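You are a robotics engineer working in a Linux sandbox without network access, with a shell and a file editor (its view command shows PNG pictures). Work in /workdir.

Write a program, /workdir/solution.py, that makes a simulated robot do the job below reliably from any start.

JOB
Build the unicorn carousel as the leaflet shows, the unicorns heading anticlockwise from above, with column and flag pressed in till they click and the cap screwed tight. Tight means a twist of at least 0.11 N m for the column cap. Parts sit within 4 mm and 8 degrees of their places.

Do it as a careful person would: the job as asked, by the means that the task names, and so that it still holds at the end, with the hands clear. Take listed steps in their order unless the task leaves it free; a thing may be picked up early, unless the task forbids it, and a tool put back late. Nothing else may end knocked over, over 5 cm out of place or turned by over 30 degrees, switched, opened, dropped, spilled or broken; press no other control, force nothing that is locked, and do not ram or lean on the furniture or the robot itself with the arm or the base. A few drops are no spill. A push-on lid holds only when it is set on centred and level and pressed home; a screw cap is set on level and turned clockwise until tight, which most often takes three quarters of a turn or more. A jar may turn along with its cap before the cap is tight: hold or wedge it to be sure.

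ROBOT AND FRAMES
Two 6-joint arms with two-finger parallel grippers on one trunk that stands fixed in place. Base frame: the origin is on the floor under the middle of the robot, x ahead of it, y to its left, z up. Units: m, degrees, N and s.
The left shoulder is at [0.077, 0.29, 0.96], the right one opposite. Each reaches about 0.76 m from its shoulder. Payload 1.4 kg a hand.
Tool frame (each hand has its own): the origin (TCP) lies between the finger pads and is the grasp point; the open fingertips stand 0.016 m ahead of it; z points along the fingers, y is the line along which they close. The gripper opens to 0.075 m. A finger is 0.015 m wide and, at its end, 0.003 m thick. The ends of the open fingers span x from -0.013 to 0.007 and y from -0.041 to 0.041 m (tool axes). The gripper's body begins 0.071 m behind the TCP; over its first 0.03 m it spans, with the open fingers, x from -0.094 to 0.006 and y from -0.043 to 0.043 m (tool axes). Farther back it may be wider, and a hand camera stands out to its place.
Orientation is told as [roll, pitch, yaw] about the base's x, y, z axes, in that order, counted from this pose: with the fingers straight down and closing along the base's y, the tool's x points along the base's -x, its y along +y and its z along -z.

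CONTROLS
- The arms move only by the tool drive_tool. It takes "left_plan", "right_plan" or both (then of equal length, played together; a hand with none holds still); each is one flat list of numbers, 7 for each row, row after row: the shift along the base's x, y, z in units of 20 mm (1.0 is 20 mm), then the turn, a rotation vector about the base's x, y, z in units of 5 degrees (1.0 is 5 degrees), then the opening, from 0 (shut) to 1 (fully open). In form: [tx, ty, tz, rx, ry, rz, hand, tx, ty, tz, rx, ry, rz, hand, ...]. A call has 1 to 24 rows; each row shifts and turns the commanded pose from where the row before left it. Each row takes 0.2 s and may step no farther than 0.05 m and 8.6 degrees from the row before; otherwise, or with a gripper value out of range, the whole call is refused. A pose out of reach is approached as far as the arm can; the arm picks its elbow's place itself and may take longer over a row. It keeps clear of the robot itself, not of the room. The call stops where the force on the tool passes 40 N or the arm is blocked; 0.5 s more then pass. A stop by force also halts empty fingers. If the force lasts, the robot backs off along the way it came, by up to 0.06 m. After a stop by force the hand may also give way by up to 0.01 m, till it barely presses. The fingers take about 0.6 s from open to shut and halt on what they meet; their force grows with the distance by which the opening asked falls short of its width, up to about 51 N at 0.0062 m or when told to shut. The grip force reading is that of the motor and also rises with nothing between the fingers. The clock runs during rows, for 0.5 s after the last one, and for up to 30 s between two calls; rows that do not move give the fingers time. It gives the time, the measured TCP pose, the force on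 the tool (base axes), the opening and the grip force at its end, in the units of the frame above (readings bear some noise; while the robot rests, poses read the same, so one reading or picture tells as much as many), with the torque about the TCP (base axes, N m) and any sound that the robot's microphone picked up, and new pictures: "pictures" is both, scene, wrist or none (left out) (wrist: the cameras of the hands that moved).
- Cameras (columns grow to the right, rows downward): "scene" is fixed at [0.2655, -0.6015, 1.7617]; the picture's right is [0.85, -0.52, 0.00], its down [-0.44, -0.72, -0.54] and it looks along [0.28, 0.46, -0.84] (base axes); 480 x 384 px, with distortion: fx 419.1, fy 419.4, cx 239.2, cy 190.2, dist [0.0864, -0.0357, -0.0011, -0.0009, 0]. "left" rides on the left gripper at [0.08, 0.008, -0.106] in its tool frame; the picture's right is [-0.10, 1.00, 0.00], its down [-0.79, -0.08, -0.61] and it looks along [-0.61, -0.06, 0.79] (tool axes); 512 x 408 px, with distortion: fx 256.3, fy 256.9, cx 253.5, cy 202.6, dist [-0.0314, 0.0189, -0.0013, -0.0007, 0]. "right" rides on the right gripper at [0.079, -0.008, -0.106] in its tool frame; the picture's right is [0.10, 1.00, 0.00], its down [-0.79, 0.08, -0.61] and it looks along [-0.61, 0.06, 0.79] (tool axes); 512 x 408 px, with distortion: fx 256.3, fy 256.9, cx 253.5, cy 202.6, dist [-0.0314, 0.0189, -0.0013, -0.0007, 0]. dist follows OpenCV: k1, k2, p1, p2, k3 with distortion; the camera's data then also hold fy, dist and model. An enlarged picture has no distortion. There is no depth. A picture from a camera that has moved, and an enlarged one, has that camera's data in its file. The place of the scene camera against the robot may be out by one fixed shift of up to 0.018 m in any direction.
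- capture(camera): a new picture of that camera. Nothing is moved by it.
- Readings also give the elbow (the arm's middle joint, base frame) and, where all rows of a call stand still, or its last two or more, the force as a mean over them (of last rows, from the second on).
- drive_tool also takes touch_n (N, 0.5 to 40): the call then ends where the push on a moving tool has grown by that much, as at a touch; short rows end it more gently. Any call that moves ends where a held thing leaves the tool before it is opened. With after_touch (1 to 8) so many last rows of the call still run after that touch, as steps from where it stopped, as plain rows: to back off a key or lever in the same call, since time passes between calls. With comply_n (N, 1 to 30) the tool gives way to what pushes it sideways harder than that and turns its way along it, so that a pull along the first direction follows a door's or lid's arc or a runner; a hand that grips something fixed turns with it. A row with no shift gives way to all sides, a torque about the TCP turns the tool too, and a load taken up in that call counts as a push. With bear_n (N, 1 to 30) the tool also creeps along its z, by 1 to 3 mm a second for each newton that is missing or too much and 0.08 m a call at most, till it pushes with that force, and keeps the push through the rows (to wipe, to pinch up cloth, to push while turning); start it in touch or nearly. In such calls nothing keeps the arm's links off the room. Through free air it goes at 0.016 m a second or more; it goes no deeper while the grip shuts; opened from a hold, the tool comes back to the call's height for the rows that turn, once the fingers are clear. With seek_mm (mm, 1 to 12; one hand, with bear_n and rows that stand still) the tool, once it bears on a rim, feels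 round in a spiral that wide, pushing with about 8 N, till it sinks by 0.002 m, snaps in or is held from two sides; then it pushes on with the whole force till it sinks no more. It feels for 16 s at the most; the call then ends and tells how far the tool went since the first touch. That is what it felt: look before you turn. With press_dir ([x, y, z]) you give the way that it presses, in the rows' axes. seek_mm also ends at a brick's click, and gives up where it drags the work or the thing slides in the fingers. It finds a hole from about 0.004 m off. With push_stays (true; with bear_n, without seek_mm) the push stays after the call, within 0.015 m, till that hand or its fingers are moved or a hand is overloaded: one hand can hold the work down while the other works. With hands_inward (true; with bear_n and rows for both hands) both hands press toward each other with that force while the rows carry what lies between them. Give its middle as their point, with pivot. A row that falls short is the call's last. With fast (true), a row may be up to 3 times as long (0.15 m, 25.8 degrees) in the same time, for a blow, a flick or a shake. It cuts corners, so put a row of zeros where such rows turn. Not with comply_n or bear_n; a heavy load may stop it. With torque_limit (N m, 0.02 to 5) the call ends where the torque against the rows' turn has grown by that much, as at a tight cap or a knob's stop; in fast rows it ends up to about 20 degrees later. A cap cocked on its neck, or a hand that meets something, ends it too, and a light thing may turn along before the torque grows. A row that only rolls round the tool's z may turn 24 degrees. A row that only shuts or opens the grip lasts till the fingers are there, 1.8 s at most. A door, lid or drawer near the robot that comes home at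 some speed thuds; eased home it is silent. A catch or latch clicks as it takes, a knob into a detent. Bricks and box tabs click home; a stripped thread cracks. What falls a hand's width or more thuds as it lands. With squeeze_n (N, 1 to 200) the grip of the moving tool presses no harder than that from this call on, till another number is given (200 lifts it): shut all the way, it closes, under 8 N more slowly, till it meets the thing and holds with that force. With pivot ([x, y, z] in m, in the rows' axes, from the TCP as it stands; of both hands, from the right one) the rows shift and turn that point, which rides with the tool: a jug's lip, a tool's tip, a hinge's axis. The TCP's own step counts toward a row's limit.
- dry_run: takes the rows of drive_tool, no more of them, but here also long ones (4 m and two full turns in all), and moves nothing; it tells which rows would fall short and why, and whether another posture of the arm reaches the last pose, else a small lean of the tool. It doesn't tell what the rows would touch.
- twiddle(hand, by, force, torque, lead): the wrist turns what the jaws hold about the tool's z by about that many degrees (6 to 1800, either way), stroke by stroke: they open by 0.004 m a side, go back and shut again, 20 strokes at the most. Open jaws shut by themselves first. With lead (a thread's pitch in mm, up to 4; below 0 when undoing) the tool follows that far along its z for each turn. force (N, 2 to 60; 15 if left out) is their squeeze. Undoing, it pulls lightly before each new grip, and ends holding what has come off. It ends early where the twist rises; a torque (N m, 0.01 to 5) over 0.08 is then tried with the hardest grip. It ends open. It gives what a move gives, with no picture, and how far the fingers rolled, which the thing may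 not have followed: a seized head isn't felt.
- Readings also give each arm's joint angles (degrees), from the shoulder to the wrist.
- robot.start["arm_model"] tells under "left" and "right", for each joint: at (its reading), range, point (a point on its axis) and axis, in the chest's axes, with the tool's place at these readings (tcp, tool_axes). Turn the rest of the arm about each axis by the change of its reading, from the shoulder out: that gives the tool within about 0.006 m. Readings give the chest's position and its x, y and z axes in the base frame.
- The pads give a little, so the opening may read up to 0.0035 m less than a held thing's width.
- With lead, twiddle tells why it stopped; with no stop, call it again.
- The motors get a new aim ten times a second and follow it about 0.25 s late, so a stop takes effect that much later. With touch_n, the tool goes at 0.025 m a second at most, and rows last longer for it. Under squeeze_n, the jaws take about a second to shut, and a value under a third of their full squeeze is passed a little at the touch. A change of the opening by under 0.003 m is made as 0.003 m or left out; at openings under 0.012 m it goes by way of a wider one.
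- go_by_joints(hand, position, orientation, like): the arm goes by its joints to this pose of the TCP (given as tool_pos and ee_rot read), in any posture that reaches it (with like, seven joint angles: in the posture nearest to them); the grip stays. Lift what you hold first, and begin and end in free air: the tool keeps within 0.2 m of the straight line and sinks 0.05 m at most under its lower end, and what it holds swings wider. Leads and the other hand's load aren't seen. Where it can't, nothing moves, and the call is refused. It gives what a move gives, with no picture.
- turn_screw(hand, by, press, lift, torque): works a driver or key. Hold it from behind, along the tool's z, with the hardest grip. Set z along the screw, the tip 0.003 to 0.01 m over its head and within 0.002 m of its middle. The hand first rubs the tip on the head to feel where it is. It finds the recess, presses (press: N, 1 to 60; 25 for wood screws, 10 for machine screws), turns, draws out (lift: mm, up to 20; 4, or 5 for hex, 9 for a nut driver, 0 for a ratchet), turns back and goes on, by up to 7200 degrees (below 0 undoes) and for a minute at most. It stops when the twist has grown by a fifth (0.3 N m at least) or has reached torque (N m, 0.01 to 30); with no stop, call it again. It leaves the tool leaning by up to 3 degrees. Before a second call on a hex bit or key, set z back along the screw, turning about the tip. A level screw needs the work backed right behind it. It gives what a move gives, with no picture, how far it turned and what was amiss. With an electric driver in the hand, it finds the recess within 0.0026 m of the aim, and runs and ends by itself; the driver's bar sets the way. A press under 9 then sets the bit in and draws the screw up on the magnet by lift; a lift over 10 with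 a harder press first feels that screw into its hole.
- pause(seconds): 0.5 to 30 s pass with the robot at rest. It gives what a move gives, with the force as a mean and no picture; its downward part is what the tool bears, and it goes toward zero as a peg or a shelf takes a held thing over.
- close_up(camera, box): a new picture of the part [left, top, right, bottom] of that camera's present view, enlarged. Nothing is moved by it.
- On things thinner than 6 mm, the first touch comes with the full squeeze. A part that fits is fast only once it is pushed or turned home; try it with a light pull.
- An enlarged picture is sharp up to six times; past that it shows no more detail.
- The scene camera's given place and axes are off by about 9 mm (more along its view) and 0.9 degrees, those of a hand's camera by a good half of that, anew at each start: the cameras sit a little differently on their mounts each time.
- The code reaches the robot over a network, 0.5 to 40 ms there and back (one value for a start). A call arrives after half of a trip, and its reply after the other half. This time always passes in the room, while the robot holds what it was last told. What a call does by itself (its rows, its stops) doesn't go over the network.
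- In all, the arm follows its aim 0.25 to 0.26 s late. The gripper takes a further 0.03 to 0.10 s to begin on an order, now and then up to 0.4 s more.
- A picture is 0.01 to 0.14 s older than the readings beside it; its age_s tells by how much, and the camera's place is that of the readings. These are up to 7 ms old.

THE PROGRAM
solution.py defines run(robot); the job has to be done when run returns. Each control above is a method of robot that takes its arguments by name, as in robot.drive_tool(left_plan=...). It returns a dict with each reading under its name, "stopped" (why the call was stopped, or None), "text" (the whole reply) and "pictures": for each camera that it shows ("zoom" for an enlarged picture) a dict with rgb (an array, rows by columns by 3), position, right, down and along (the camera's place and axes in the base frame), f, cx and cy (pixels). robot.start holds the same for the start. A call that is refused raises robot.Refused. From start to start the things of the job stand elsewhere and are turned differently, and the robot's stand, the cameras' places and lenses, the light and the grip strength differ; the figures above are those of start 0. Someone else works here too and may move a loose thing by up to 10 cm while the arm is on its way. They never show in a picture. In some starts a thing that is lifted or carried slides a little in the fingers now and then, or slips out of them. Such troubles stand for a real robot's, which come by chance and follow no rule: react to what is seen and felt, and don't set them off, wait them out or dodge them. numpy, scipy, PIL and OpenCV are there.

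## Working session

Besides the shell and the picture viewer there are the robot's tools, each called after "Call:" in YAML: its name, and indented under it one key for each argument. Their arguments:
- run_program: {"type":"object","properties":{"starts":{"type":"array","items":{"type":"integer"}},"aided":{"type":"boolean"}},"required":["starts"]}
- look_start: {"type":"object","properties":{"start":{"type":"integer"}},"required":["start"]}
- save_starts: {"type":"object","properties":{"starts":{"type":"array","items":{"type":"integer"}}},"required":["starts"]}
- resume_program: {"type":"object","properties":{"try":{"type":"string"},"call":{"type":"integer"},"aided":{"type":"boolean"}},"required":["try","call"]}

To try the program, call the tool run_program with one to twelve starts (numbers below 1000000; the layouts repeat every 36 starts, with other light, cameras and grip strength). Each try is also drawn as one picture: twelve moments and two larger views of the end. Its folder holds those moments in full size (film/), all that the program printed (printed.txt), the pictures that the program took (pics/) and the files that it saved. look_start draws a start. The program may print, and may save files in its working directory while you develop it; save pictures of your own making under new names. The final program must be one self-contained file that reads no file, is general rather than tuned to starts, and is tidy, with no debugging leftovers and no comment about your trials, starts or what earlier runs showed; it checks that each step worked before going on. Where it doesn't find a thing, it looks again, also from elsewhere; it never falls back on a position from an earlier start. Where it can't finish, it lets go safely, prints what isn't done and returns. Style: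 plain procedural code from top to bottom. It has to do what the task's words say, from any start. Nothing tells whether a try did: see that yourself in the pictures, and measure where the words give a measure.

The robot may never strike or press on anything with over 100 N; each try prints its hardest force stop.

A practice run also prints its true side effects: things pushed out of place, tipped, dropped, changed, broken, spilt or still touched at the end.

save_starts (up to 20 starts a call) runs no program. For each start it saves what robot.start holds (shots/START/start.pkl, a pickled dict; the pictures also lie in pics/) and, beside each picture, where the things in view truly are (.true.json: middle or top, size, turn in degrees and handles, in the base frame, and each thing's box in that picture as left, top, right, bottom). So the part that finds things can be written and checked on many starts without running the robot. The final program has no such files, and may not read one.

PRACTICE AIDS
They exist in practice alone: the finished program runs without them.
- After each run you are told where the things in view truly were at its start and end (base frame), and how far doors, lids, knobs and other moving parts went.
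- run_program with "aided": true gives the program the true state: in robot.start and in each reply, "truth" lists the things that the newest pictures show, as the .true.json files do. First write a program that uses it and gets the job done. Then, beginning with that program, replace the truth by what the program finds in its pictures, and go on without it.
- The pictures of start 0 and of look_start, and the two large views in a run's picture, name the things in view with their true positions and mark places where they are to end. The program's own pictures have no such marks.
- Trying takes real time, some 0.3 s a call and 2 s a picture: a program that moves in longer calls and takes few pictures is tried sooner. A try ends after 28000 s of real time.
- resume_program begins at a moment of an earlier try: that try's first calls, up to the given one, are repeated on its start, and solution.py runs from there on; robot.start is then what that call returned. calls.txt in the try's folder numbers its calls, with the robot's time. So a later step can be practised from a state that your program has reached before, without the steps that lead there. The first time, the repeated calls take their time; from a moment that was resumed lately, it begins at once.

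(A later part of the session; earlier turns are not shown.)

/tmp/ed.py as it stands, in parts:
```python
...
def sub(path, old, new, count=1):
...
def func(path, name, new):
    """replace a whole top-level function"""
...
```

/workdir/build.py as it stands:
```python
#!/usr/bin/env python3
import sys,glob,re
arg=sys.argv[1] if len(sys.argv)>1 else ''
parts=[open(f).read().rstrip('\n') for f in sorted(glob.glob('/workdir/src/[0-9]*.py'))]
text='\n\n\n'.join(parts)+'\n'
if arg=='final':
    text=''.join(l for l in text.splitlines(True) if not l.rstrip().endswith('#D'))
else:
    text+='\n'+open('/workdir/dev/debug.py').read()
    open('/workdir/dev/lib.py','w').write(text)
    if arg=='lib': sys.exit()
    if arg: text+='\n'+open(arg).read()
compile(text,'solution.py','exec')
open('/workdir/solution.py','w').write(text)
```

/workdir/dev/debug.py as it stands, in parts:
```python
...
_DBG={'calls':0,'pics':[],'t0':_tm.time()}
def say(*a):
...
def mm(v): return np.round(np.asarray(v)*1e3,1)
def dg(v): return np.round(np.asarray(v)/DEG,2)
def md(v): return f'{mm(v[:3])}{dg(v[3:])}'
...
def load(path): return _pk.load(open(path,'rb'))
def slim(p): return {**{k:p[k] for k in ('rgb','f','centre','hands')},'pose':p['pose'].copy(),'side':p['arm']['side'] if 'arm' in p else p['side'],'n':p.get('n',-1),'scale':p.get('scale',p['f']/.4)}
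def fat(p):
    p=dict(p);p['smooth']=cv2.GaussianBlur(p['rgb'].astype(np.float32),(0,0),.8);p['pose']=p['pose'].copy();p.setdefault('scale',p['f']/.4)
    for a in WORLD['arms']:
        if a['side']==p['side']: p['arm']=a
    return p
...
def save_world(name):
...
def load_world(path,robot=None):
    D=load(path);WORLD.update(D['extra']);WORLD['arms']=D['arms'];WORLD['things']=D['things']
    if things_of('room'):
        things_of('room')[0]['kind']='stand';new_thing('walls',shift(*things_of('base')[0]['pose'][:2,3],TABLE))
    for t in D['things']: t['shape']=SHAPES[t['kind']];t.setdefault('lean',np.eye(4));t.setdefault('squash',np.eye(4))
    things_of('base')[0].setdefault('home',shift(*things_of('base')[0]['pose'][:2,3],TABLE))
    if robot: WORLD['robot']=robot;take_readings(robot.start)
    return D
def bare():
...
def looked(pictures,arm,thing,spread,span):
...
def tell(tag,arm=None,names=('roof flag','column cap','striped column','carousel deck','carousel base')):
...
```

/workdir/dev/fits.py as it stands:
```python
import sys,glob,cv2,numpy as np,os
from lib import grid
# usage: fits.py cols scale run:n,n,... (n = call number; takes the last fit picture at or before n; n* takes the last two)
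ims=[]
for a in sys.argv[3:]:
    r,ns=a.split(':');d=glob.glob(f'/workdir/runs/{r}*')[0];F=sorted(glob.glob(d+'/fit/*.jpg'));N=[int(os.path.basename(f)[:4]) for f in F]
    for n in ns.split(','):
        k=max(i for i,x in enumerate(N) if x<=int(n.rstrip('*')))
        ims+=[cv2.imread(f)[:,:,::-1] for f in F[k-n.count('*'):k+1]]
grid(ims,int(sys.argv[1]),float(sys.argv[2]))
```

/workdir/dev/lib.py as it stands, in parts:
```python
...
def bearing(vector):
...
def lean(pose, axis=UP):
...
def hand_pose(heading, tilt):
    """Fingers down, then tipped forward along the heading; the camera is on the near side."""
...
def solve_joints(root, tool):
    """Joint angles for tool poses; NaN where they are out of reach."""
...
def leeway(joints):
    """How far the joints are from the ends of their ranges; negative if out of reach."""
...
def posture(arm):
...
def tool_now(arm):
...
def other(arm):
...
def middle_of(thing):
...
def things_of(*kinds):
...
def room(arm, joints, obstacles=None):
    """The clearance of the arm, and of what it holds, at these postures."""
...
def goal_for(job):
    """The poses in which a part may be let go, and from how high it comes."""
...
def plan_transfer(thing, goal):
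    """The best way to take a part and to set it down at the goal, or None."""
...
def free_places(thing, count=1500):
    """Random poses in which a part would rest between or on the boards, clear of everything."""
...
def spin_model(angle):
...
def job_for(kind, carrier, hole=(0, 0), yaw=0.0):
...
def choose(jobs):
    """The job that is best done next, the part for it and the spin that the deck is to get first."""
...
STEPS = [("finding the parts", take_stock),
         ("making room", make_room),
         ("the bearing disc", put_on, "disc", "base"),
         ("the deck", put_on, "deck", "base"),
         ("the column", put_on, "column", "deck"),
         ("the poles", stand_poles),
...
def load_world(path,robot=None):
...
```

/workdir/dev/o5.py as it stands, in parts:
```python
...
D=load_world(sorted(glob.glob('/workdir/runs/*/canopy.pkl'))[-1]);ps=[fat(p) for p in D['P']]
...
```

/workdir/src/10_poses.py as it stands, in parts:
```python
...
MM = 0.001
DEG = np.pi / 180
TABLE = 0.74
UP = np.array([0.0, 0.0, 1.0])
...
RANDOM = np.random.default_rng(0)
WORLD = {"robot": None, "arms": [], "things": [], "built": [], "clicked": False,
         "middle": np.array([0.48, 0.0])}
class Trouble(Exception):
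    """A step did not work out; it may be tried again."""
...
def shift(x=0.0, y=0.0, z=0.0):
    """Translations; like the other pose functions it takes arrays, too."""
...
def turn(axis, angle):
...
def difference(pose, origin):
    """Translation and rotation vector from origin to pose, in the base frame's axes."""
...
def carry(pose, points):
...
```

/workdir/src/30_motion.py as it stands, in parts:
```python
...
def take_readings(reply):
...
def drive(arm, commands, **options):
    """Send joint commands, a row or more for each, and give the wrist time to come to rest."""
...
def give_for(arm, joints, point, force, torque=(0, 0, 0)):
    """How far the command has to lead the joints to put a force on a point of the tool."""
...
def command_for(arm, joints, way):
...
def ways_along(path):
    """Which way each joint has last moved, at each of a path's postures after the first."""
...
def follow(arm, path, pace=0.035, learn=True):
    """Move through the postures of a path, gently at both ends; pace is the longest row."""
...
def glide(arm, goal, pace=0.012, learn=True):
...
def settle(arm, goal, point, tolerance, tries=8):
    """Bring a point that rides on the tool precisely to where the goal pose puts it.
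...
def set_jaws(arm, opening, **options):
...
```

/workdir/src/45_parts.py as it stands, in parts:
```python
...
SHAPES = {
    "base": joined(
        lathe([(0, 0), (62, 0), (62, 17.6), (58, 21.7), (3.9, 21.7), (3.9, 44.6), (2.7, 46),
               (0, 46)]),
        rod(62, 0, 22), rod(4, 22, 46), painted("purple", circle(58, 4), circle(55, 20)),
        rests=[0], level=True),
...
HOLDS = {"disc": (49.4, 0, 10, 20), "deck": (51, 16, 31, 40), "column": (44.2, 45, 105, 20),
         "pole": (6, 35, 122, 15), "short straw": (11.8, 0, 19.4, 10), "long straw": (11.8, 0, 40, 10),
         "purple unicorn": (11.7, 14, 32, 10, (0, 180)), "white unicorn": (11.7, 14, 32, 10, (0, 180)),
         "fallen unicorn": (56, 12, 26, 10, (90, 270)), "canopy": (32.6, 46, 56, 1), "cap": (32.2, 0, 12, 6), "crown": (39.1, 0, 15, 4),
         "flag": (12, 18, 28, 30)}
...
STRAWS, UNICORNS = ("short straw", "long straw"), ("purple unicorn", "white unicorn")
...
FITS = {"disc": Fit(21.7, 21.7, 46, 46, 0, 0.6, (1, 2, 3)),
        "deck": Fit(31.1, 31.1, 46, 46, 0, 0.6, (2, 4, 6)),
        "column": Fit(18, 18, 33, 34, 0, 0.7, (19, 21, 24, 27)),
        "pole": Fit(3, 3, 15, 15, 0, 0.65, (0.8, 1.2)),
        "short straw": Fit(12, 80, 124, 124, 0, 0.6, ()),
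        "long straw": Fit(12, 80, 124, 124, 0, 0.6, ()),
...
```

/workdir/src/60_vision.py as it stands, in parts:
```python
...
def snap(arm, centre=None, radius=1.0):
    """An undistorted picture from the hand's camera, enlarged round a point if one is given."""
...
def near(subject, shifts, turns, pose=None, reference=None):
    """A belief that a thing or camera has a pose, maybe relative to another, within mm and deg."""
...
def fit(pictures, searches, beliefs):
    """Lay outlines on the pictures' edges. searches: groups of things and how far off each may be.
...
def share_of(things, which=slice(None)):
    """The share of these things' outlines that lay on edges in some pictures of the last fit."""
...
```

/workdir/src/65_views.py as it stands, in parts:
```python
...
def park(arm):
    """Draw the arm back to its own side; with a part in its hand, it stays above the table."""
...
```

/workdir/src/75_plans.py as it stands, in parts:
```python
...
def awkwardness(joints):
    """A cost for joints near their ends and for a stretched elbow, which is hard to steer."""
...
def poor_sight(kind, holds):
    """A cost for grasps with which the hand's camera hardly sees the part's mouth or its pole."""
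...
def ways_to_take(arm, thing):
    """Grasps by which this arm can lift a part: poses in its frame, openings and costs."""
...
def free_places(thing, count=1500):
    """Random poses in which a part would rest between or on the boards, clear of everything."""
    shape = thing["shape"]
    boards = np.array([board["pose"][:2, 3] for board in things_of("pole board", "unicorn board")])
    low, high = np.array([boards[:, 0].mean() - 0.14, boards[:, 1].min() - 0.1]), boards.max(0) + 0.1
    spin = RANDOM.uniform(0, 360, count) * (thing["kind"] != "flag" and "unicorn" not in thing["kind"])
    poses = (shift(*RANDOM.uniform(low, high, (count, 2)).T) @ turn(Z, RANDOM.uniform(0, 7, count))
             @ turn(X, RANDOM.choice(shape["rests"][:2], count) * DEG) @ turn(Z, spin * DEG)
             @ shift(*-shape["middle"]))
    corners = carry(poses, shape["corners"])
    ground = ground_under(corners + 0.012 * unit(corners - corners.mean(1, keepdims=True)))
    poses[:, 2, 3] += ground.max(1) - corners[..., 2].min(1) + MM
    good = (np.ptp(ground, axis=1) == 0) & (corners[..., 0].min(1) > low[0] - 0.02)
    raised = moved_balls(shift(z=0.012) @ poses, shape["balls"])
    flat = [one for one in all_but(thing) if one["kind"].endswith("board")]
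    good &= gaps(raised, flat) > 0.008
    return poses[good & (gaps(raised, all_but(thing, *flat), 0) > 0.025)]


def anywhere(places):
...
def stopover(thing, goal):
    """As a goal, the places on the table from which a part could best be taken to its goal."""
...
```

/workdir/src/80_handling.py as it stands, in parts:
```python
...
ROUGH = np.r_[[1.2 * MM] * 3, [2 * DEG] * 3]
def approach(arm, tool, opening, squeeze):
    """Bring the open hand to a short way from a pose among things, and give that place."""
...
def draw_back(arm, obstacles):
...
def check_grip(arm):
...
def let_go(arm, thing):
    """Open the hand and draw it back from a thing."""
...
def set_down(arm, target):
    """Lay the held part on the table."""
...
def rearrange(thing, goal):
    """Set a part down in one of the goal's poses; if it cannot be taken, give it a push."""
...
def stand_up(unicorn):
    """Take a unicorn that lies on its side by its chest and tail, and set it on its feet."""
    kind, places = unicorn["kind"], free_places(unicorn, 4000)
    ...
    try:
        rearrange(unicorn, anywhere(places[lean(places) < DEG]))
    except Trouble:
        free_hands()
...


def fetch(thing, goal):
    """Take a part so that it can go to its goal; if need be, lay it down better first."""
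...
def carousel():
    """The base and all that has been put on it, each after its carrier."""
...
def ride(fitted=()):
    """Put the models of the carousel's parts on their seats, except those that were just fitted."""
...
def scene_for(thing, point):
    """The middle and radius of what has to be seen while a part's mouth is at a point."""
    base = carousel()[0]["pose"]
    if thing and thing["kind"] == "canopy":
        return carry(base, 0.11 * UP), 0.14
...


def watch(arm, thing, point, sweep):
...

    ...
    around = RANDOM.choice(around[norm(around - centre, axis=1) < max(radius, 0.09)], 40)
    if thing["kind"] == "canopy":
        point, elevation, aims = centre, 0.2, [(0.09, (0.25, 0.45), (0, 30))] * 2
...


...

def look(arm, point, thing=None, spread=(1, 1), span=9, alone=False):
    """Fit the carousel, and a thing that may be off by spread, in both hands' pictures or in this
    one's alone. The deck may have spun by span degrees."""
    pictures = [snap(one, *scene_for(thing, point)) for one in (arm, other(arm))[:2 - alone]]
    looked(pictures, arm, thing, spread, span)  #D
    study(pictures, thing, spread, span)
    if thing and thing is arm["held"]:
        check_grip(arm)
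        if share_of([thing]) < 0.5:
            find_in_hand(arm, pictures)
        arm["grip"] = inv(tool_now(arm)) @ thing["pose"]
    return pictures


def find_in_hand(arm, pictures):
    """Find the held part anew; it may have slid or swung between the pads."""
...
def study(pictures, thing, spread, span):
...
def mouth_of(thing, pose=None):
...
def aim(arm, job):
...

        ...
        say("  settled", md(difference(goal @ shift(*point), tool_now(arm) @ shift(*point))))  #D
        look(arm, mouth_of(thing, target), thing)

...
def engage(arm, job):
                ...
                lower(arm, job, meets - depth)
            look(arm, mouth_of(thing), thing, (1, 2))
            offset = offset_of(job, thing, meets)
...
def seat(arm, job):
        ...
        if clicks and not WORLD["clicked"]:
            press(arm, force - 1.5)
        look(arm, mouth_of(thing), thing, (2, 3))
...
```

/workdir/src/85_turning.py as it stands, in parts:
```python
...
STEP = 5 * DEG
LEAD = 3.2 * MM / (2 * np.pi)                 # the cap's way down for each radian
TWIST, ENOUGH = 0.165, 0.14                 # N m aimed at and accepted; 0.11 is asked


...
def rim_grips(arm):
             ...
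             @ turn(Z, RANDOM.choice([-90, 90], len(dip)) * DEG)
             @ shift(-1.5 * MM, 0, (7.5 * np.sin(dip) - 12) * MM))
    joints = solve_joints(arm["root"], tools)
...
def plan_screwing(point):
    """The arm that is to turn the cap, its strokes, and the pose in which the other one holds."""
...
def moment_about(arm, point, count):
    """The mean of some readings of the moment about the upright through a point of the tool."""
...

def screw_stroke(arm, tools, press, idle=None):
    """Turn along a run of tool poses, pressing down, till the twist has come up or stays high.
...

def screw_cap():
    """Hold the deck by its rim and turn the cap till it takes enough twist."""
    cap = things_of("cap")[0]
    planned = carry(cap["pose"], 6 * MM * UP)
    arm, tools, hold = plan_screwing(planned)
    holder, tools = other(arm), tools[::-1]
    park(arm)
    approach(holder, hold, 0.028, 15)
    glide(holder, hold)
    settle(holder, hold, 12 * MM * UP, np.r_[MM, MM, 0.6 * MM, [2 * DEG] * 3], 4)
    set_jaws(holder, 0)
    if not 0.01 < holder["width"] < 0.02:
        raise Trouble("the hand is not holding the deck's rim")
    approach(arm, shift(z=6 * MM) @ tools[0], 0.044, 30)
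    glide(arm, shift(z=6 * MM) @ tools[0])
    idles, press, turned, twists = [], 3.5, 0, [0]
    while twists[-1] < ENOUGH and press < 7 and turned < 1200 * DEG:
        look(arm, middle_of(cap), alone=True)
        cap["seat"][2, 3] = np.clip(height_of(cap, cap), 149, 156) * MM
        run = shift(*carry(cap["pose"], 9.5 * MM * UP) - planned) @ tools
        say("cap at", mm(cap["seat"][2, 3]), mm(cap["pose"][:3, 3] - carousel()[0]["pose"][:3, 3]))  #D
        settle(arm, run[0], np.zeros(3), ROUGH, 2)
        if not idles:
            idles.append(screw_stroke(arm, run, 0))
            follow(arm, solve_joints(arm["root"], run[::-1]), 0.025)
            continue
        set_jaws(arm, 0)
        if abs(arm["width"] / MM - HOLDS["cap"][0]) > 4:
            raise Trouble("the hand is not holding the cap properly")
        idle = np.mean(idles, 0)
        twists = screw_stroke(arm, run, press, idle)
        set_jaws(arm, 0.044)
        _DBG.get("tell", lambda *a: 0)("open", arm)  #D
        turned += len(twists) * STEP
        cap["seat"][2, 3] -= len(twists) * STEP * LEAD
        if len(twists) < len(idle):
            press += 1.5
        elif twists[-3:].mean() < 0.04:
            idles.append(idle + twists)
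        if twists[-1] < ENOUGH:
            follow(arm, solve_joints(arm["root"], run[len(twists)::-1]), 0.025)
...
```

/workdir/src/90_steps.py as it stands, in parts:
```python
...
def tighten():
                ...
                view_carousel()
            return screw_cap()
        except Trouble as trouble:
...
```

```bash
cd /workdir; cat > /tmp/e2.py <<'EOF'
import sys; sys.path.insert(0,'/workdir/dev')
from ed import *
T='/workdir/src/85_turning.py'; H='/workdir/src/80_handling.py'; S='/workdir/src/90_steps.py'; D='/workdir/dev/debug.py'
sub(T,'''TWIST, ENOUGH = 0.165, 0.14                 # N m aimed at and accepted; 0.11 is asked''',
'''TWIST, ENOUGH = 0.165, 0.14                   # N m aimed at and accepted; 0.11 is asked
FELT = 0.05                                   # N m that stand out from the readings' noise''')
sub(T,"(7.5 * np.sin(dip) - 12) * MM))","(7.5 * np.sin(dip) - 9) * MM))")
func(T,'screw_stroke','''
def sight(arm, below, above):
    """Fit two neighbours on the carousel in this hand's picture alone, so in its arm's own frame."""
    relative = inv(below["pose"]) @ above["pose"]
    was = above["pose"]  #D
    fit([snap(arm, middle_of(above), 0.09)], [([below, above], 6 * MM)],
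        [near(below, 3, 0.7), near(above, (0.5, 0.5, 1.5), 0.7, relative, below)])
    say("sight", arm["side"], f"{share_of([below]):.2f} {share_of([above]):.2f}", below["points"], above["points"], md(difference(above["pose"], was)), mm((inv(below["pose"]) @ above["pose"])[:3, 3]))  #D
    if share_of([below, above]) < 0.4:
        raise Trouble(f"the {above['kind']} is not where it was")


def pinch_rim(arm, hold):
    """Pinch the deck's rim, anew if it has crept away; hold is counted from the deck's middle."""
    base, deck = carousel()[:2]
    sight(arm, base, deck)
    tool = shift(*deck["pose"][:3, 3]) @ hold
    base["pose"] = base["home"] = shift(*base["pose"][:2, 3], TABLE)
    ride()
    error = difference(tool @ shift(z=12 * MM), tool_now(arm) @ shift(z=12 * MM))
    say("pinch", md(error), mm(arm["width"]))  #D
    if arm["opening"] or norm(error[:2]) > 2.5 * MM:
        set_jaws(arm, 0.028)
        glide(arm, tool)
        settle(arm, tool, 12 * MM * UP, np.r_[MM, MM, 0.6 * MM, [2 * DEG] * 3], 4)
        set_jaws(arm, 0)
    if not 0.01 < arm["width"] < 0.02:
        raise Trouble("the hand is not holding the deck's rim")


def find_cap(arm):
    """Where this hand is to take the cap; also notes how far down that has been screwed."""
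    canopy, cap = things_of("canopy")[0], things_of("cap")[0]
    sight(arm, canopy, cap)
    point = carry(cap["pose"], 9.5 * MM * UP)
    height = carry(canopy["seat"] @ inv(canopy["pose"]), cap["pose"][:3, 3])[2]
    cap["seat"][2, 3] = np.clip(height, 149 * MM, 156 * MM)
    ride()
    say("cap at", mm(height))  #D
    return point


def screw_stroke(arm, tools, point, force, idle=(), wary=False):
    """Turn along a run of tool poses, pressing on a point, till the twist has come up or stays high.

    Gives rows of the step's number, the moment read and the twist. The joints' friction shows in
    the moments, so what such rows of idle strokes tell is taken off. It turns three steps at a
    time while no twist is felt.
    """
    path = solve_joints(arm["root"], shift(z=-np.arange(len(tools)) * STEP * LEAD) @ tools)
    ways, axis = ways_along(path), carry(inv(tools[0]), point)
    step, readings, strain = 0, [], [0.0] * wary
    while step < len(ways) and len(strain) < 8 and sum(strain[-1:]) < TWIST:
        rows = []
        for k in range(step, min(step + (1 if strain else 3), len(ways))):
            give = give_for(arm, path[k + 1], axis, -force * min(k / 2 + 0.5, 1) * UP,
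                            -sum(strain[-1:]) * UP)
            rows += [command_for(arm, joints, ways[k]) + give
                     for joints in (path[k:k + 2].mean(0), path[k + 1])]
        drive(arm, rows)
        step, friction = k + 1, np.inf
        if idle:
            steps, moments, _ = np.transpose(idle)
            friction = np.average(moments, weights=np.exp(-((steps - step) / 3) ** 2))
        doubtful = strain or moment_about(arm, axis, 1) - friction > FELT
        moment = moment_about(arm, axis, 5 if doubtful else 1 if idle else 3)
        readings.append((step, moment, moment - friction))
        strain = strain + [moment - friction] if moment - friction > FELT else []
    drive(arm, [command_for(arm, path[step], np.zeros(6)) + give * part for part in (0.6, 0.3, 0)])
    say("twists", *[f"{k}:{1000 * (t if idle else m):.0f}" for k, m, t in readings], mm(arm["width"]))  #D
    return readings


def shut_on_cap(arm):
    set_jaws(arm, 0)
    if abs(arm["width"] / MM - HOLDS["cap"][0]) > 4:
        raise Trouble("the hand is not holding the cap properly")


def click_again(arm, tools):
    """Press the column, which has popped out of its catch, back in by the cap."""
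    joints = solve_joints(arm["root"], tools)
    give = give_for(arm, joints, np.zeros(3), -20 * UP)
    best = np.argmin(norm(give, axis=1) / (10 * DEG) + awkwardness(joints + 0.7 * give))
    follow(arm, joints[:best + 1], 0.025)
    for force in FITS["column"].forces:
        settle(arm, tools[best], np.zeros(3), ROUGH, 2)
        shut_on_cap(arm)
        press(arm, 7 * MM * UP, force)
        set_jaws(arm, 0.044)
        if WORLD["clicked"]:
            return follow(arm, joints[best::-1], 0.025)
    raise Trouble("the column does not click in again")
''')
func(T,'screw_cap','''
def screw_cap():
    """Hold the deck by its rim and turn the cap till it takes enough twist."""
    deck, cap = things_of("deck")[0], things_of("cap")[0]
    planned = carry(cap["pose"], 6 * MM * UP)
    arm, tools, hold = plan_screwing(planned)
    holder, tools = other(arm), shift(*-planned) @ tools[::-1]
    park(arm)
    approach(holder, hold, 0.028, 7)
    hold = shift(*-deck["pose"][:3, 3]) @ hold
    pinch_rim(holder, hold)
    above = shift(*carry(cap["pose"], 12 * MM * UP)) @ tools[0]
    approach(arm, above, 0.044, 30)
    glide(arm, above)
    idle, force, turned, twist = [], 3.5, 0, 0
    while force < 7 and turned < 1200 * DEG:
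        point = find_cap(arm)
        run = shift(*point) @ tools
        if not WORLD["clicked"]:
            set_jaws(holder, 0.028)
            click_again(arm, run)
            pinch_rim(holder, hold)
            continue
        settle(arm, run[0], np.zeros(3), ROUGH, 2)
        if not idle:
            idle = screw_stroke(arm, run, point, 0)
            follow(arm, solve_joints(arm["root"], run[::-1]), 0.025)
            continue
        shut_on_cap(arm)
        readings = screw_stroke(arm, run, point, force, idle, twist > FELT)
        set_jaws(arm, 0.044)
        steps, _, twist = readings[-1]
        turned += steps * STEP
        cap["seat"][2, 3] -= steps * STEP * LEAD
        if twist > ENOUGH and WORLD["clicked"]:
            break
        force += 1.5 * (steps < len(run) - 1)
        idle += readings if twist < FELT else []
        follow(arm, solve_joints(arm["root"], run[steps::-1]), 0.025)
        pinch_rim(holder, hold)
    ride()
    let_go(arm, cap)
    set_jaws(holder, 0.028)
    draw_back(holder, WORLD["things"])
    if twist < ENOUGH or cap["seat"][2, 3] > 153 * MM:
        raise Trouble("the cap does not get tight")
''')
func(H,'press','''
def press(arm, point, force):
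    """Press down with a point of the tool for a moment. A stop of the arm only ends that."""
    rest, give = arm["command"], give_for(arm, posture(arm), point, -force * UP)
    try:
        drive(arm, [rest + give * part for part in (0.2, 0.5, 0.8, 1, 1, 1, 1, 0.7, 0.4, 0.15, 0)])
    except Stopped:
        pass
    say("press", force, dg(give), WORLD["clicked"], arm["wrench"])  #D
''')
sub(H,"press(arm, force - 1.5)",'press(arm, mouth_of(thing, arm["grip"]), force - 1.5)')
sub(H,'''def look(arm, point, thing=None, spread=(1, 1), span=9, alone=False):
    """Fit the carousel, and a thing that may be off by spread, in both hands' pictures or in this
    one's alone. The deck may have spun by span degrees."""
    pictures = [snap(one, *scene_for(thing, point)) for one in (arm, other(arm))[:2 - alone]]
    looked(pictures, arm, thing, spread, span)  #D
    study(pictures, thing, spread, span)
    if thing and thing is arm["held"]:
        check_grip(arm)
        if share_of([thing]) < 0.5:
            find_in_hand(arm, pictures)
        arm["grip"] = inv(tool_now(arm)) @ thing["pose"]
    return pictures
''','''def look(arm, point, spread=(1, 1), span=9):
    """Fit the carousel and the held part, which may be off by spread, in both hands' pictures.

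    The deck may have spun by span degrees.
    """
    thing = arm["held"]
    pictures = [snap(one, *scene_for(thing, point)) for one in (arm, other(arm))]
    looked(pictures, arm, thing, spread, span)  #D
    study(pictures, thing, spread, span)
    check_grip(arm)
    if share_of([thing]) < 0.5:
        find_in_hand(arm, pictures)
    arm["grip"] = inv(tool_now(arm)) @ thing["pose"]
''')
import re
for p in (H,S):
    s=open(p).read()
    s=s.replace("look(arm, mouth_of(thing), thing, ","look(arm, mouth_of(thing), ").replace("look(arm, mouth_of(thing, target), thing)","look(arm, mouth_of(thing, target))")
    open(p,'w').write(s)
sub(H,'if thing and thing["kind"] == "canopy":','if thing["kind"] == "canopy":')
sub(D,"'scale':p.get('scale',p['f']/.4)}","'scale':p.get('scale',p['f']/.4),'loads':[dict(kind=l['kind'],pose=l['pose'].copy()) for l in p.get('loads',[])]}")
sub(D,"p.setdefault('scale',p['f']/.4)\n","p.setdefault('scale',p['f']/.4);p['loads']=[dict(l,shape=SHAPES[l['kind']]) for l in p.get('loads',[])]\n")
sub(D,"    if robot: WORLD['robot']=robot;take_readings(robot.start)\n    return D","    if 'middle' not in D['extra']: WORLD['middle']=things_of('base')[0]['pose'][:2,3];WORLD['clicked']=any(t['placed'] for t in things_of('column'))\n    if robot: WORLD['robot']=robot;take_readings(robot.start)\n    return D")
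EOF
python3 /tmp/e2.py; grep -n "look(" src/*.py; ./build.py lib; cat py; cat dev/o5.py | head -30
```

```text
src/80_handling.py:285:def look(arm, point, spread=(1, 1), span=9):
src/80_handling.py:399:        look(arm, mouth_of(thing, target))
src/80_handling.py:423:            look(arm, mouth_of(thing), (1, 2))
src/80_handling.py:431:        look(arm, mouth_of(thing), (2, 3))
src/80_handling.py:478:        look(arm, mouth_of(thing), (1, 2))
src/80_handling.py:504:        look(arm, mouth_of(thing), (2, 3))
src/90_steps.py:49:    look(arm, mouth_of(thing), (3, 3), 21 if has_poles else 45)
src/90_steps.py:98:        look(arm, mouth_of(thing), (3, 3))
#!/bin/bash
rm -f /tmp/a.png; cd /workdir/dev; PYTHONPATH=/workdir/dev:$PYTHONPATH exec python3 "$@"
from lib import *
import lib,sys,glob
D=load_world(sorted(glob.glob('/workdir/runs/*/canopy.pkl'))[-1]);ps=[fat(p) for p in D['P']]
th=things_of('canopy')[0];arm=[a for a in WORLD['arms'] if a['held']][0]
was=th['pose'].copy();cams=[p['pose'].copy() for p in ps]
y=inv(inv(arm['grip']))[1,:3];print(y,arm['width'])
def trial(sy,sx,sz=1):
    F=standing(np.array([0,0,.03]),y,UP)  # z along jaws, x up
    th['squash']=F@np.diag([sz,sx,sy,1])@inv(F);th['pose']=was.copy()
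    for p,c in zip(ps,cams): p['pose']=c.copy()
    fit(ps,[([th],.006)],[near(th,3,3)]+[near(p,3,.5) for p in ps[1:]])
    e=np.concatenate([misfit(c)[0] for c in lib._DBG['cues'] if c])
    return np.mean(np.minimum(abs(e),2))
for sy in (.86,.88,.9,.92,.94):
    print(sy,[round(trial(sy,sx),2) for sx in (1,1.02,1.04,1.06,1.08)])
from scipy.optimize import minimize
r=minimize(lambda v:trial(*v),[.9,1.04,1.],method='Nelder-Mead',options=dict(maxfev=60,initial_simplex=np.array([.9,1.04,1.])+np.r_[np.zeros((1,3)),np.eye(3)*.015]));print(r.x.round(4).tolist(),trial(*r.x),th['match'],md(difference(th['pose'],was)))
grid([overlay(p,[th],1) for p in ps],2,1)
```

```bash
cd /workdir; python3 - <<'EOF'
import sys; sys.path.insert(0,'/workdir/dev')
from ed import *
sub('/workdir/src/85_turning.py','''    if twist < ENOUGH or cap["seat"][2, 3] > 153 * MM:''','''    if twist < ENOUGH or cap["seat"][2, 3] > 153 * MM or not WORLD["clicked"]:''')
EOF
./build.py lib; ls runs/058_start0 runs/058_start1 runs/058_start2| tr '\n' ' '; cat > dev/o6.py <<'EOF'
from lib import *
import lib,time,resource
lib.say=lambda *a: print('   ',*a)
def T(tag,f):
    t=time.time()
    try: r=f()
    except Trouble as e: r=None;print('TROUBLE',e)
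    print(tag,f'{time.time()-t:.1f}s',resource.getrusage(0).ru_maxrss//1024,'MB');return r
for run,w in (('058_start0','s10'),('058_start3','s10'),('044_start5','w_cap')):
    load_world(f'/workdir/runs/{run}/{w}.pkl')
    r=T('screw '+run,lambda: plan_screwing(carry(things_of('cap')[0]['pose'],6*MM*UP)))
    if r: print(dg(np.arccos(-r[2][2,2])))
for run in ('058_start0','058_start1','058_start2','058_start3'):
    load_world(f'/workdir/runs/{run}/s06.pkl')
    poles=sorted(things_of("pole"), key=lambda pole: bearing(pole["seat"][:3, 3]))
    for kinds in (STRAWS,UNICORNS):
        jobs=[job_for(kinds[k%2],p) for k,p in enumerate(poles)]
        job,th,spin=T('choose '+run,lambda: choose(jobs))
        spin_model(spin);p=T('plan',lambda: plan_transfer(th,goal_for(job)));spin_model(-spin)
        if p: print('sight',poor_sight(th['kind'],p['hold'][None]))
    for arm in WORLD['arms']:
        place = shift(max(WORLD["middle"][0] - 0.06, 0.36), 0.36 * arm["sign"], TABLE + 0.24)
        rest = solve_joints(arm["root"], place @ hand_pose(0.0, 35 * DEG))
        print('park',dg(rest),dg(leeway(rest)),mm(room(arm,rest[None],WORLD['things'])))
EOF
./py o6.py
```

```text
runs/058_start0: calls.txt end.pkl film film.png fit log.txt pics printed.txt s01.pkl s02.pkl s03.pkl s04.pkl s05.pkl s06.pkl s07.pkl s08.pkl s09.pkl s10.pkl s11.pkl s12.pkl solution.py w01.pkl w02.pkl w03.pkl w04.pkl w05.pkl w06.pkl w07.pkl w08.pkl w09.pkl w10.pkl w11.pkl w12.pkl w13.pkl w14.pkl w15.pkl w16.pkl w17.pkl w18.pkl  runs/058_start1: calls.txt end.pkl film film.png fit log.txt pics printed.txt solution.py  runs/058_start2: calls.txt end.pkl film film.png fit log.txt pics printed.txt s01.pkl s02.pkl s03.pkl s04.pkl s05.pkl solution.py w01.pkl w02.pkl w03.pkl w04.pkl w05.pkl w06.pkl     screwing right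 4.0 19 70.0
screw 058_start0 1.1s 121 MB
79.17
    screwing left 3.6 25 60.0
screw 058_start3 1.5s 121 MB
78.14
    screwing left 3.2 25 70.0
screw 044_start5 1.3s 121 MB
78.42
    choose long straw 0.9 0.0
choose 058_start0 2.5s 238 MB
    plan long straw right 0.9
plan 0.8s 238 MB
sight [0.]
    choose purple unicorn 3.0 85.0
choose 058_start0 3.5s 284 MB
    plan purple unicorn left 0.9
plan 0.3s 284 MB
sight [0.]
park [ 8.1  23.69 81.2  41.38  4.6   6.63] 41.62 [38.9]
park [-7.21 21.86 82.6  41.65 -4.46 -6.78] 41.35 [37.]Traceback (most recent call last):
  File "/workdir/dev/o6.py", line 14, in <module>
    load_world(f'/workdir/runs/{run}/s06.pkl')
    ~~~~~~~~~~^^^^^^^^^^^^^^^^^^^^^^^^^^^^^^^^
  File "/workdir/dev/lib.py", line 3017, in load_world
    D=load(path);WORLD.update(D['extra']);WORLD['arms']=D['arms'];WORLD['things']=D['things']
  File "/workdir/dev/lib.py", line 2983, in load
    def load(path): return _pk.load(open(path,'rb'))
                                    ~~~~^^^^^^^^^^^
FileNotFoundError: [Errno 2] No such file or directory: '/workdir/runs/058_start1/s06.pkl'
```

```bash
cd /workdir; cat > dev/o7.py <<'EOF'
from lib import *
import lib,time,resource
lib.say=lambda *a: print('   ',*a)
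def T(tag,f):
    t=time.time()
    try: r=f()
    except Trouble as e: r=None;print('TROUBLE',e)
    print(tag,f'{time.time()-t:.1f}s',resource.getrusage(0).ru_maxrss//1024,'MB');return r
for run in ('058_start0','058_start3'):
    load_world(f'/workdir/runs/{run}/s07.pkl')
    poles=sorted(things_of("pole"), key=lambda pole: bearing(pole["seat"][:3, 3]))
    for arm in WORLD['arms']:
        place = shift(max(WORLD["middle"][0] - 0.06, 0.36), 0.36 * arm["sign"], TABLE + 0.24)
        rest = solve_joints(arm["root"], place @ hand_pose(0.0, 35 * DEG))
        print('park',dg(rest),dg(leeway(rest)),mm(room(arm,rest[None],WORLD['things'])))
    u=things_of('white unicorn')[0]
    for trial in range(5):
        pl=free_places(u,4000);pl=pl[lean(pl)>45*DEG];print(len(pl))
        u['pose']=pl[0];u['kind']='white unicorn'
        p=T('direct',lambda: plan_transfer(u,goal_for(job_for('white unicorn',poles[1]))))
        places=free_places(u,4000);u['kind']='fallen unicorn'
        p=T('stand',lambda: plan_transfer(u,anywhere(places[lean(places)<DEG])));u['kind']='white unicorn'
EOF
./py o7.py; cat runs/058_start1/log.txt | tail -12 | cut -c1-200
```

```text
park [ 8.1  23.67 81.24 41.37  4.6   6.63] 41.63 [38.9]
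park [-7.21 21.83 82.63 41.64 -4.46 -6.79] 41.36 [37.]
314
direct 0.4s 274 MB
stand 0.2s 278 MB
306
direct 0.0s 278 MB
stand 0.0s 278 MB
288
direct 0.0s 278 MB
stand 0.0s 278 MB
329
direct 0.0s 278 MB
stand 0.0s 278 MB
331
direct 0.0s 278 MB
stand 0.0s 278 MB
park [ 12.86 -14.62 120.95  40.35   8.12  11.43] 42.65 [38.7]
park [-13.37 -12.32 120.05  39.17  -7.11 -10.98] 43.83 [40.]
315
direct 0.0s 278 MB
stand 0.0s 278 MB
292
direct 0.0s 278 MB
stand 0.0s 278 MB
290
direct 0.0s 278 MB
stand 0.0s 278 MB
276
direct 0.0s 278 MB
stand 0.0s 278 MB
306
direct 0.0s 278 MB
stand 0.0s 278 MB
[31|73] cal left 0 [3.3 1.2 1.4 1.4 0.6 2.  1.1 1.5 1.2] [146.09 141.49 146.48]
[54|127] cal right 0 [3.3 1.2 1.4 1.4 0.6 2.  1.1 1.5 1.2 1.6 1.3 3.7 2.7 3.1 2.7 1.7 2.7 1.9] [143.34 139.05 142.85]
[89|209] leaflet 0.35 [ 805.3 -819.   870.7]
[89|209] leaflet 0.35 [ 805.5 -819.1  870.4]
[89|209] leaflet 0.35 [ 868.2 -822.7  870.3]
[89|209] leaflet 0.39 [ 755.8 -822.7  868.6]
[89|209] leaflet 0.35 [ 868.1 -822.9  870.1]
[90|216] saved end
```

```bash
cd /workdir; sed -i 's/"fallen unicorn": (56, 12/"fallen unicorn": (62, 12/' src/45_parts.py; ./build.py lib; ./py o7.py
```

```text
park [ 8.1  23.67 81.24 41.37  4.6   6.63] 41.63 [38.9]
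park [-7.21 21.83 82.63 41.64 -4.46 -6.79] 41.36 [37.]
314
direct 0.4s 274 MB
stand 0.3s 277 MB
311
direct 0.0s 277 MB
stand 0.0s 277 MB
304
direct 0.0s 277 MB
stand 0.0s 277 MB
295
direct 0.0s 277 MB
stand 0.1s 277 MB
278
direct 0.0s 277 MB
stand 0.1s 277 MB
park [ 12.86 -14.62 120.95  40.35   8.12  11.43] 42.65 [38.7]
park [-13.37 -12.32 120.05  39.17  -7.11 -10.98] 43.83 [40.]
303
direct 0.0s 277 MB
    plan fallen unicorn right 1.3
stand 0.2s 277 MB
296
direct 0.0s 277 MB
stand 0.3s 277 MB
266
direct 0.0s 277 MB
stand 0.1s 277 MB
283
direct 0.0s 277 MB
    plan fallen unicorn right 1.1
stand 0.3s 277 MB
279
direct 0.0s 277 MB
stand 0.2s 277 MB
```

```bash
cd /workdir; python3 - <<'EOF'
import sys; sys.path.insert(0,'/workdir/dev')
from ed import *
sub('/workdir/src/80_handling.py','''        rearrange(unicorn, anywhere(places[lean(places) < DEG]))
''','''        plan = fetch(unicorn, anywhere(places[lean(places) < DEG]))
        set_down(plan["arm"], plan["target"])
''')
sub('/workdir/src/75_plans.py','''@ turn(X, RANDOM.choice(shape["rests"][:2], count) * DEG) @ turn(Z, spin * DEG)''','''@ turn(X, RANDOM.choice(rests, count) * DEG) @ turn(Z, spin * DEG)''')
sub('/workdir/src/75_plans.py','''    spin = RANDOM.uniform(0, 360, count) * (thing["kind"] != "flag"''','''    rests = [rest for rest in shape["rests"] if rest < 100]
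    spin = RANDOM.uniform(0, 360, count) * (thing["kind"] != "flag"''')
s=open('/workdir/dev/o7.py').read()
s=s.replace("p=T('stand',lambda: plan_transfer(u,anywhere(places[lean(places)<DEG])));u['kind']='white unicorn'","""g=anywhere(places[lean(places)<DEG]);p=T('stand',lambda: plan_transfer(u,g))
        if not p:
            p=T('stopover',lambda: plan_transfer(u,stopover(u,g)))
            if p: u['pose']=p['target'];p=T('stand2',lambda: plan_transfer(u,g))
            else: print('   NONE at',mm(middle_of(u)),u['pose'][:3,2],[len(ways_to_take(a,u)[0]) for a in WORLD['arms']])
        u['kind']='white unicorn'""").replace("        p=T('direct',lambda: plan_transfer(u,goal_for(job_for('white unicorn',poles[1]))))\n","").replace("print('park'","0 and print('park'").replace(";print(len(pl))","")
open('/workdir/dev/o7.py','w').write(s)
EOF
./build.py lib; ./py o7.py
```

```text
stand 0.4s 260 MB
    plan fallen unicorn right 9.7
stopover 0.5s 260 MB
stand2 0.0s 260 MB
stand 0.1s 260 MB
    plan fallen unicorn right 7.1
stopover 0.5s 260 MB
stand2 0.0s 260 MB
stand 0.0s 260 MB
stopover 0.4s 260 MB
   NONE at [ 656.8 -348.1  755.5] [0.25 0.97 0.  ] [0, 0]
stand 0.0s 260 MB
    plan fallen unicorn right 10.7
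stopover 0.4s 260 MB
stand2 0.1s 260 MB
stand 0.0s 260 MB
stopover 0.3s 260 MB
   NONE at [ 661.3 -275.6  755.5] [-0.26  0.96  0.  ] [0, 0]
    plan fallen unicorn right 1.3
stand 0.3s 260 MB
stand 0.1s 260 MB
    plan fallen unicorn right 6.3
stopover 0.7s 260 MB
    plan fallen unicorn right 0.9
stand2 0.2s 260 MB
    plan fallen unicorn right 2.2
stand 0.2s 260 MB
stand 0.1s 260 MB
    plan fallen unicorn right 0.8
stopover 0.6s 260 MB
    plan fallen unicorn right 1.0
stand2 0.2s 260 MB
stand 0.1s 260 MB
    plan fallen unicorn right 0.9
stopover 0.7s 260 MB
    plan fallen unicorn right 2.1
stand2 0.2s 260 MB
```

```bash
cd /workdir; cat > dev/t_x.py <<'EOF'
_DBG['from']=('044_start5/w_cap',10)
def _over():
    global TWIST,ENOUGH,click_again
    tell('tight')
    save_world('tight')
    TWIST,ENOUGH=0.7,0.6
    old=click_again
    def again(*a):
        global TWIST,ENOUGH
        TWIST,ENOUGH=0.165,0.14
        old(*a)
    click_again=again
    screw_cap()
    tell('end')
STEPS[11:]=[('over',_over)]
EOF
./build.py dev/t_x.py
```

```text
(no output)
```

Call:
resume_program:
  try: "044_start5"
  call: 903

```text
start 5: the program crashed; ended at 1731 s after 0 calls; force stops 0; side effects: none; picture: runs/059_start5/film.png
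truly, at the start (base frame, m): carousel base middle [0.47, -0.022, 0.763], turned -72.0 degrees; bearing disc middle [0.449, -0.552, 0.745], turned 178.0 degrees; carousel deck middle [0.598, -0.414, 0.764], turned 131.0 degrees; carousel pole middle [0.427, -0.277, 0.811], turned -90.0 degrees; long straw middle [0.625, -0.027, 0.76], turned -78.0 degrees; foam unicorn middle [0.382, 0.332, 0.779], turned 175.0 degrees; carousel pole middle [0.427, -0.327, 0.811], turned -90.0 degrees; short straw middle [0.625, -0.132, 0.749], turned 160.0 degrees; foam unicorn middle [0.377, 0.282, 0.779], turned 175.0 degrees; carousel pole middle [0.427, -0.377, 0.811], turned -90.0 degrees; long straw middle [0.437, -0.454, 0.769], turned 39.0 degrees; foam unicorn middle [0.372, 0.232, 0.779], turned 175.0 degrees; carousel pole middle [0.427, -0.427, 0.811], turned -90.0 degrees; short straw middle [0.401, -0.173, 0.749], turned -17.0 degrees; foam unicorn middle [0.367, 0.182, 0.779], turned 175.0 degrees; striped canopy middle [0.582, 0.334, 0.774], turned -23.0 degrees
truly, at the end (base frame, m): carousel base middle [0.47, -0.023, 0.763], turned -72.0 degrees; carousel deck middle [0.469, -0.023, 0.787], turned -137.0 degrees; carousel pole middle [0.508, -0.064, 0.837], turned 61.0 degrees; long straw middle [0.429, -0.062, 0.807], turned 112.0 degrees; foam unicorn middle [0.509, 0.017, 0.843], turned 136.0 degrees; short straw middle [0.431, 0.018, 0.796], turned 84.0 degrees; foam unicorn middle [0.43, 0.016, 0.822], turned -136.0 degrees; long straw middle [0.51, 0.016, 0.807], turned 174.0 degrees; foam unicorn middle [0.43, -0.062, 0.843], turned -47.0 degrees; carousel pole middle [0.431, 0.018, 0.837], turned -151.0 degrees; short straw middle [0.508, -0.064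, 0.796], turned 122.0 degrees; foam unicorn middle [0.509, -0.063, 0.822], turned 45.0 degrees; striped canopy middle [0.469, -0.023, 0.909], turned -93.0 degrees; roof crown middle [0.516, -0.146, 0.752], turned -143.0 degrees; striped column middle [0.469, -0.023, 0.869], turned -32.0 degrees; column cap middle [0.469, -0.023, 0.956], turned -68.0 degrees
Traceback (most recent call last):
  File "solution.py", line 2957, in run
    WORLD.update(robot=robot, arms=[new_arm("left", 1, robot.start), new_arm("right", -1, robot.start)])
                                    ~~~~~~~^^^^^^^^^^^^^^^^^^^^^^^^
  File "solution.py", line 214, in new_arm
    picture = start["pictures"][side]
              ~~~~~~~~~~~~~~~~~^^^^^^
KeyError: 'left'
```

```bash
cd /workdir; cat >> dev/debug.py <<'EOF'

_new_arm=new_arm
def new_arm(side,sign,start):
    if 'from' not in _DBG: return _new_arm(side,sign,start)
    return dict([a for a in load('/workdir/runs/'+_DBG['from'][0]+'.pkl')['arms'] if a['side']==side][0],held=None)
EOF
./build.py dev/t_x.py
```

```text
(no output)
```

Call:
resume_program:
  try: "044_start5"
  call: 903

```text
start 5: the program ran to its end; ended at 1858 s after 48 calls; force stops 0; side effects: none; picture: runs/060_start5/film.png
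truly, at the start (base frame, m): carousel base middle [0.47, -0.022, 0.763], turned -72.0 degrees; bearing disc middle [0.449, -0.552, 0.745], turned 178.0 degrees; carousel deck middle [0.598, -0.414, 0.764], turned 131.0 degrees; carousel pole middle [0.427, -0.277, 0.811], turned -90.0 degrees; long straw middle [0.625, -0.027, 0.76], turned -78.0 degrees; foam unicorn middle [0.382, 0.332, 0.779], turned 175.0 degrees; carousel pole middle [0.427, -0.327, 0.811], turned -90.0 degrees; short straw middle [0.625, -0.132, 0.749], turned 160.0 degrees; foam unicorn middle [0.377, 0.282, 0.779], turned 175.0 degrees; carousel pole middle [0.427, -0.377, 0.811], turned -90.0 degrees; long straw middle [0.437, -0.454, 0.769], turned 39.0 degrees; foam unicorn middle [0.372, 0.232, 0.779], turned 175.0 degrees; carousel pole middle [0.427, -0.427, 0.811], turned -90.0 degrees; short straw middle [0.401, -0.173, 0.749], turned -17.0 degrees; foam unicorn middle [0.367, 0.182, 0.779], turned 175.0 degrees; striped canopy middle [0.582, 0.334, 0.774], turned -23.0 degrees
truly, at the end (base frame, m): carousel base middle [0.47, -0.023, 0.763], turned -72.0 degrees; carousel deck middle [0.47, -0.023, 0.787], turned -138.0 degrees; carousel pole middle [0.507, -0.067, 0.837], turned 57.0 degrees; long straw middle [0.428, -0.06, 0.807], turned 108.0 degrees; foam unicorn middle [0.51, 0.015, 0.843], turned 135.0 degrees; short straw middle [0.433, 0.019, 0.796], turned 83.0 degrees; foam unicorn middle [0.432, 0.018, 0.822], turned -137.0 degrees; carousel pole middle [0.428, -0.06, 0.837], turned 74.0 degrees; long straw middle [0.511, 0.014, 0.807], turned 173.0 degrees; foam unicorn middle [0.429, -0.061, 0.843], turned -49.0 degrees; carousel pole middle [0.433, 0.019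, 0.837], turned -153.0 degrees; short straw middle [0.507, -0.065, 0.796], turned 118.0 degrees; foam unicorn middle [0.508, -0.065, 0.822], turned 42.0 degrees; striped canopy middle [0.47, -0.022, 0.909], turned -94.0 degrees; roof crown middle [0.516, -0.146, 0.752], turned -143.0 degrees; striped column middle [0.47, -0.023, 0.869], turned -34.0 degrees
Stopped, because the disc is not where it was. Not done: screwing the cap tight, over
```

```bash
cd /workdir; ./lg 060 'axle' 220 | head -90
```

```text
[0|1731] screwing left 3.3 25 70.0
[5|1748] sight right 0.73 0.00 [142] [0] [ 2.8 -0.9 -2.1][ 0.32 -0.17  0.  ] [ 0.  -0.  21.7]
[5|1748] pinch [ 14.7  29.1 -34.6][ 0.07 -0.34  0.12] 27.6
[16|1770] sight left 0.28 0.34 [165] [106] [-6.7 -5.9  1.6][ 0.54 -0.45 -0.  ] [-0.1  0.2 64.1]
[16|1770] MISHAP the cap is not where it was
[25|1792] screwing left 3.3 25 70.0
[29|1804] sight right 0.23 0.00 [135] [0] [ 2.7 -1.   0.4][-0.61 -0.08  0.01] [-0.   0.  21.7]
[29|1804] MISHAP the disc is not where it was
[34|1814] screwing left 3.3 25 70.0
[38|1828] sight right 0.24 0.00 [137] [0] [ 1.9 -1.1  0.7][-0.41  0.02  0.  ] [-0.   0.  21.7]
[38|1828] MISHAP the disc is not where it was
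[42|1837] screwing left 3.2 25 70.0
[46|1852] sight right 0.20 0.00 [152] [0] [ 0.5 -0.5 -1.6][-0.33 -0.08  0.  ] [-0.   0.  21.7]
[46|1852] MISHAP the disc is not where it was
[48|1858] saved end
```

```bash
cd /workdir; ls runs/060_start5/fit; ./py fits.py 2 1.2 060_start5:5,16,29,38
```

```text
0005.jpg
0016.jpg
0023.jpg
0025.jpg
0029.jpg
0032.jpg
0034.jpg
0038.jpg
0040.jpg
0042.jpg
0046.jpg
```

View /tmp/a.png

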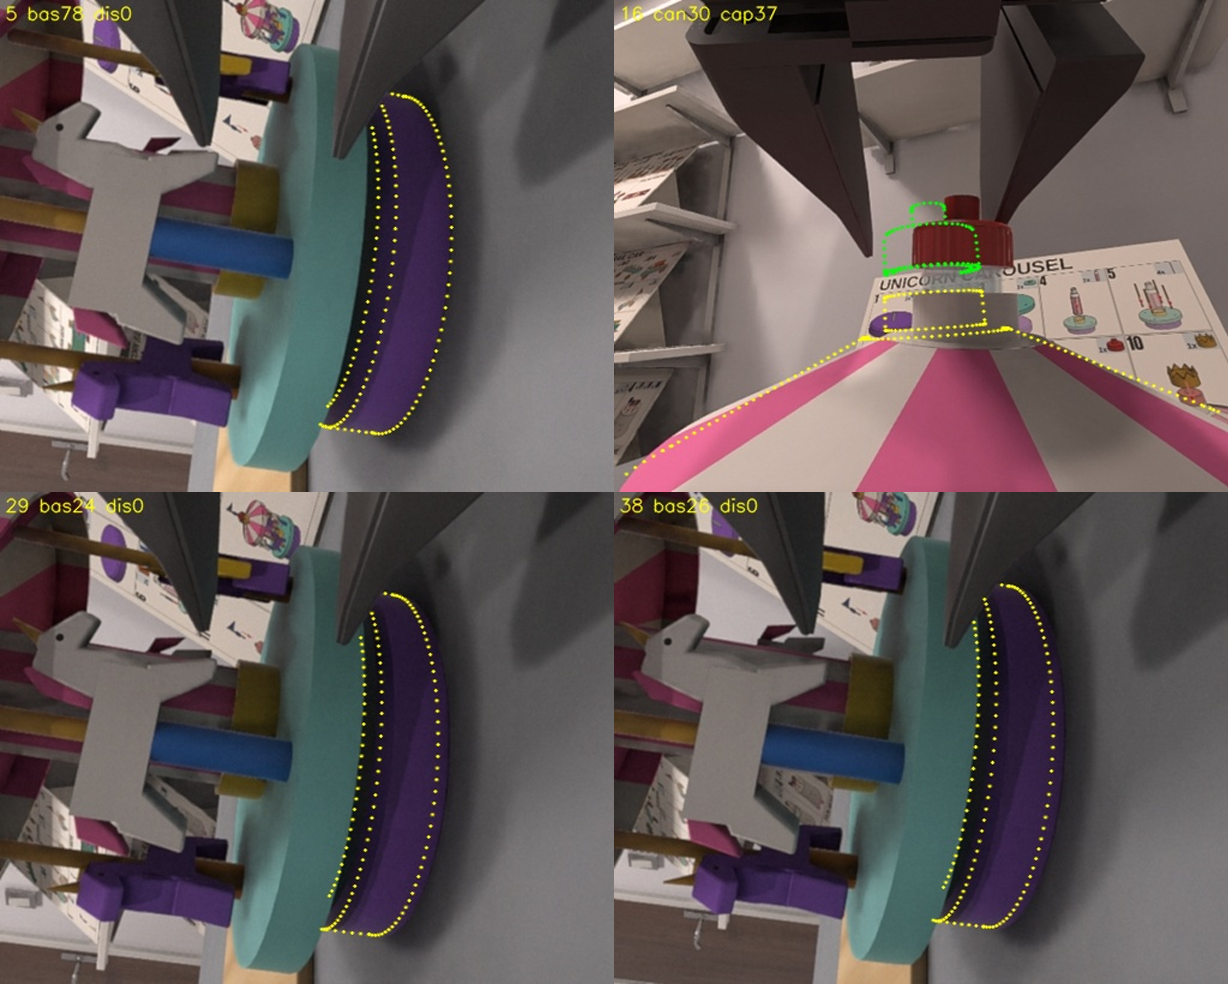

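```bash
cd /workdir; python3 - <<'EOF'
import sys; sys.path.insert(0,'/workdir/dev')
from ed import *
T='/workdir/src/85_turning.py'
func(T,'sight','''
def sight(arm, part, neighbour):
    """Fit two parts of the carousel in this hand's picture alone, so in its arm's own frame."""
    pictures, relative = [snap(arm, middle_of(part), 0.09)], inv(part["pose"]) @ neighbour["pose"]
    looked(pictures, arm, part, neighbour, 0)  #D
    beliefs = [near(part, 3, 0.7), near(neighbour, (0.5, 0.5, 1.5), 0.7, relative, part)]
    fit(pictures, [([part], 8 * MM)], beliefs)
    fit(pictures, [([part, neighbour], 0)], beliefs)
    say("sight", arm["side"], f"{share_of([part]):.2f} {share_of([neighbour]):.2f}", part["points"], neighbour["points"], md(difference(part["pose"], beliefs[0][2])), mm((inv(neighbour["pose"]) @ part["pose"])[:3, 3]))  #D
    if share_of([part]) < 0.45:
        raise Trouble(f"the {part['kind']} is not where it was")
''')
sub(T,'''    base, deck = carousel()[:2]
    sight(arm, base, deck)''','''    base, deck = carousel()[0], things_of("deck")[0]
    sight(arm, deck, base)''')
sub(T,"sight(arm, canopy, cap)","sight(arm, cap, canopy)")
EOF
echo "_DBG['looks']=1" >> dev/t_x.py; ./build.py dev/t_x.py
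```

```text
(no output)
```

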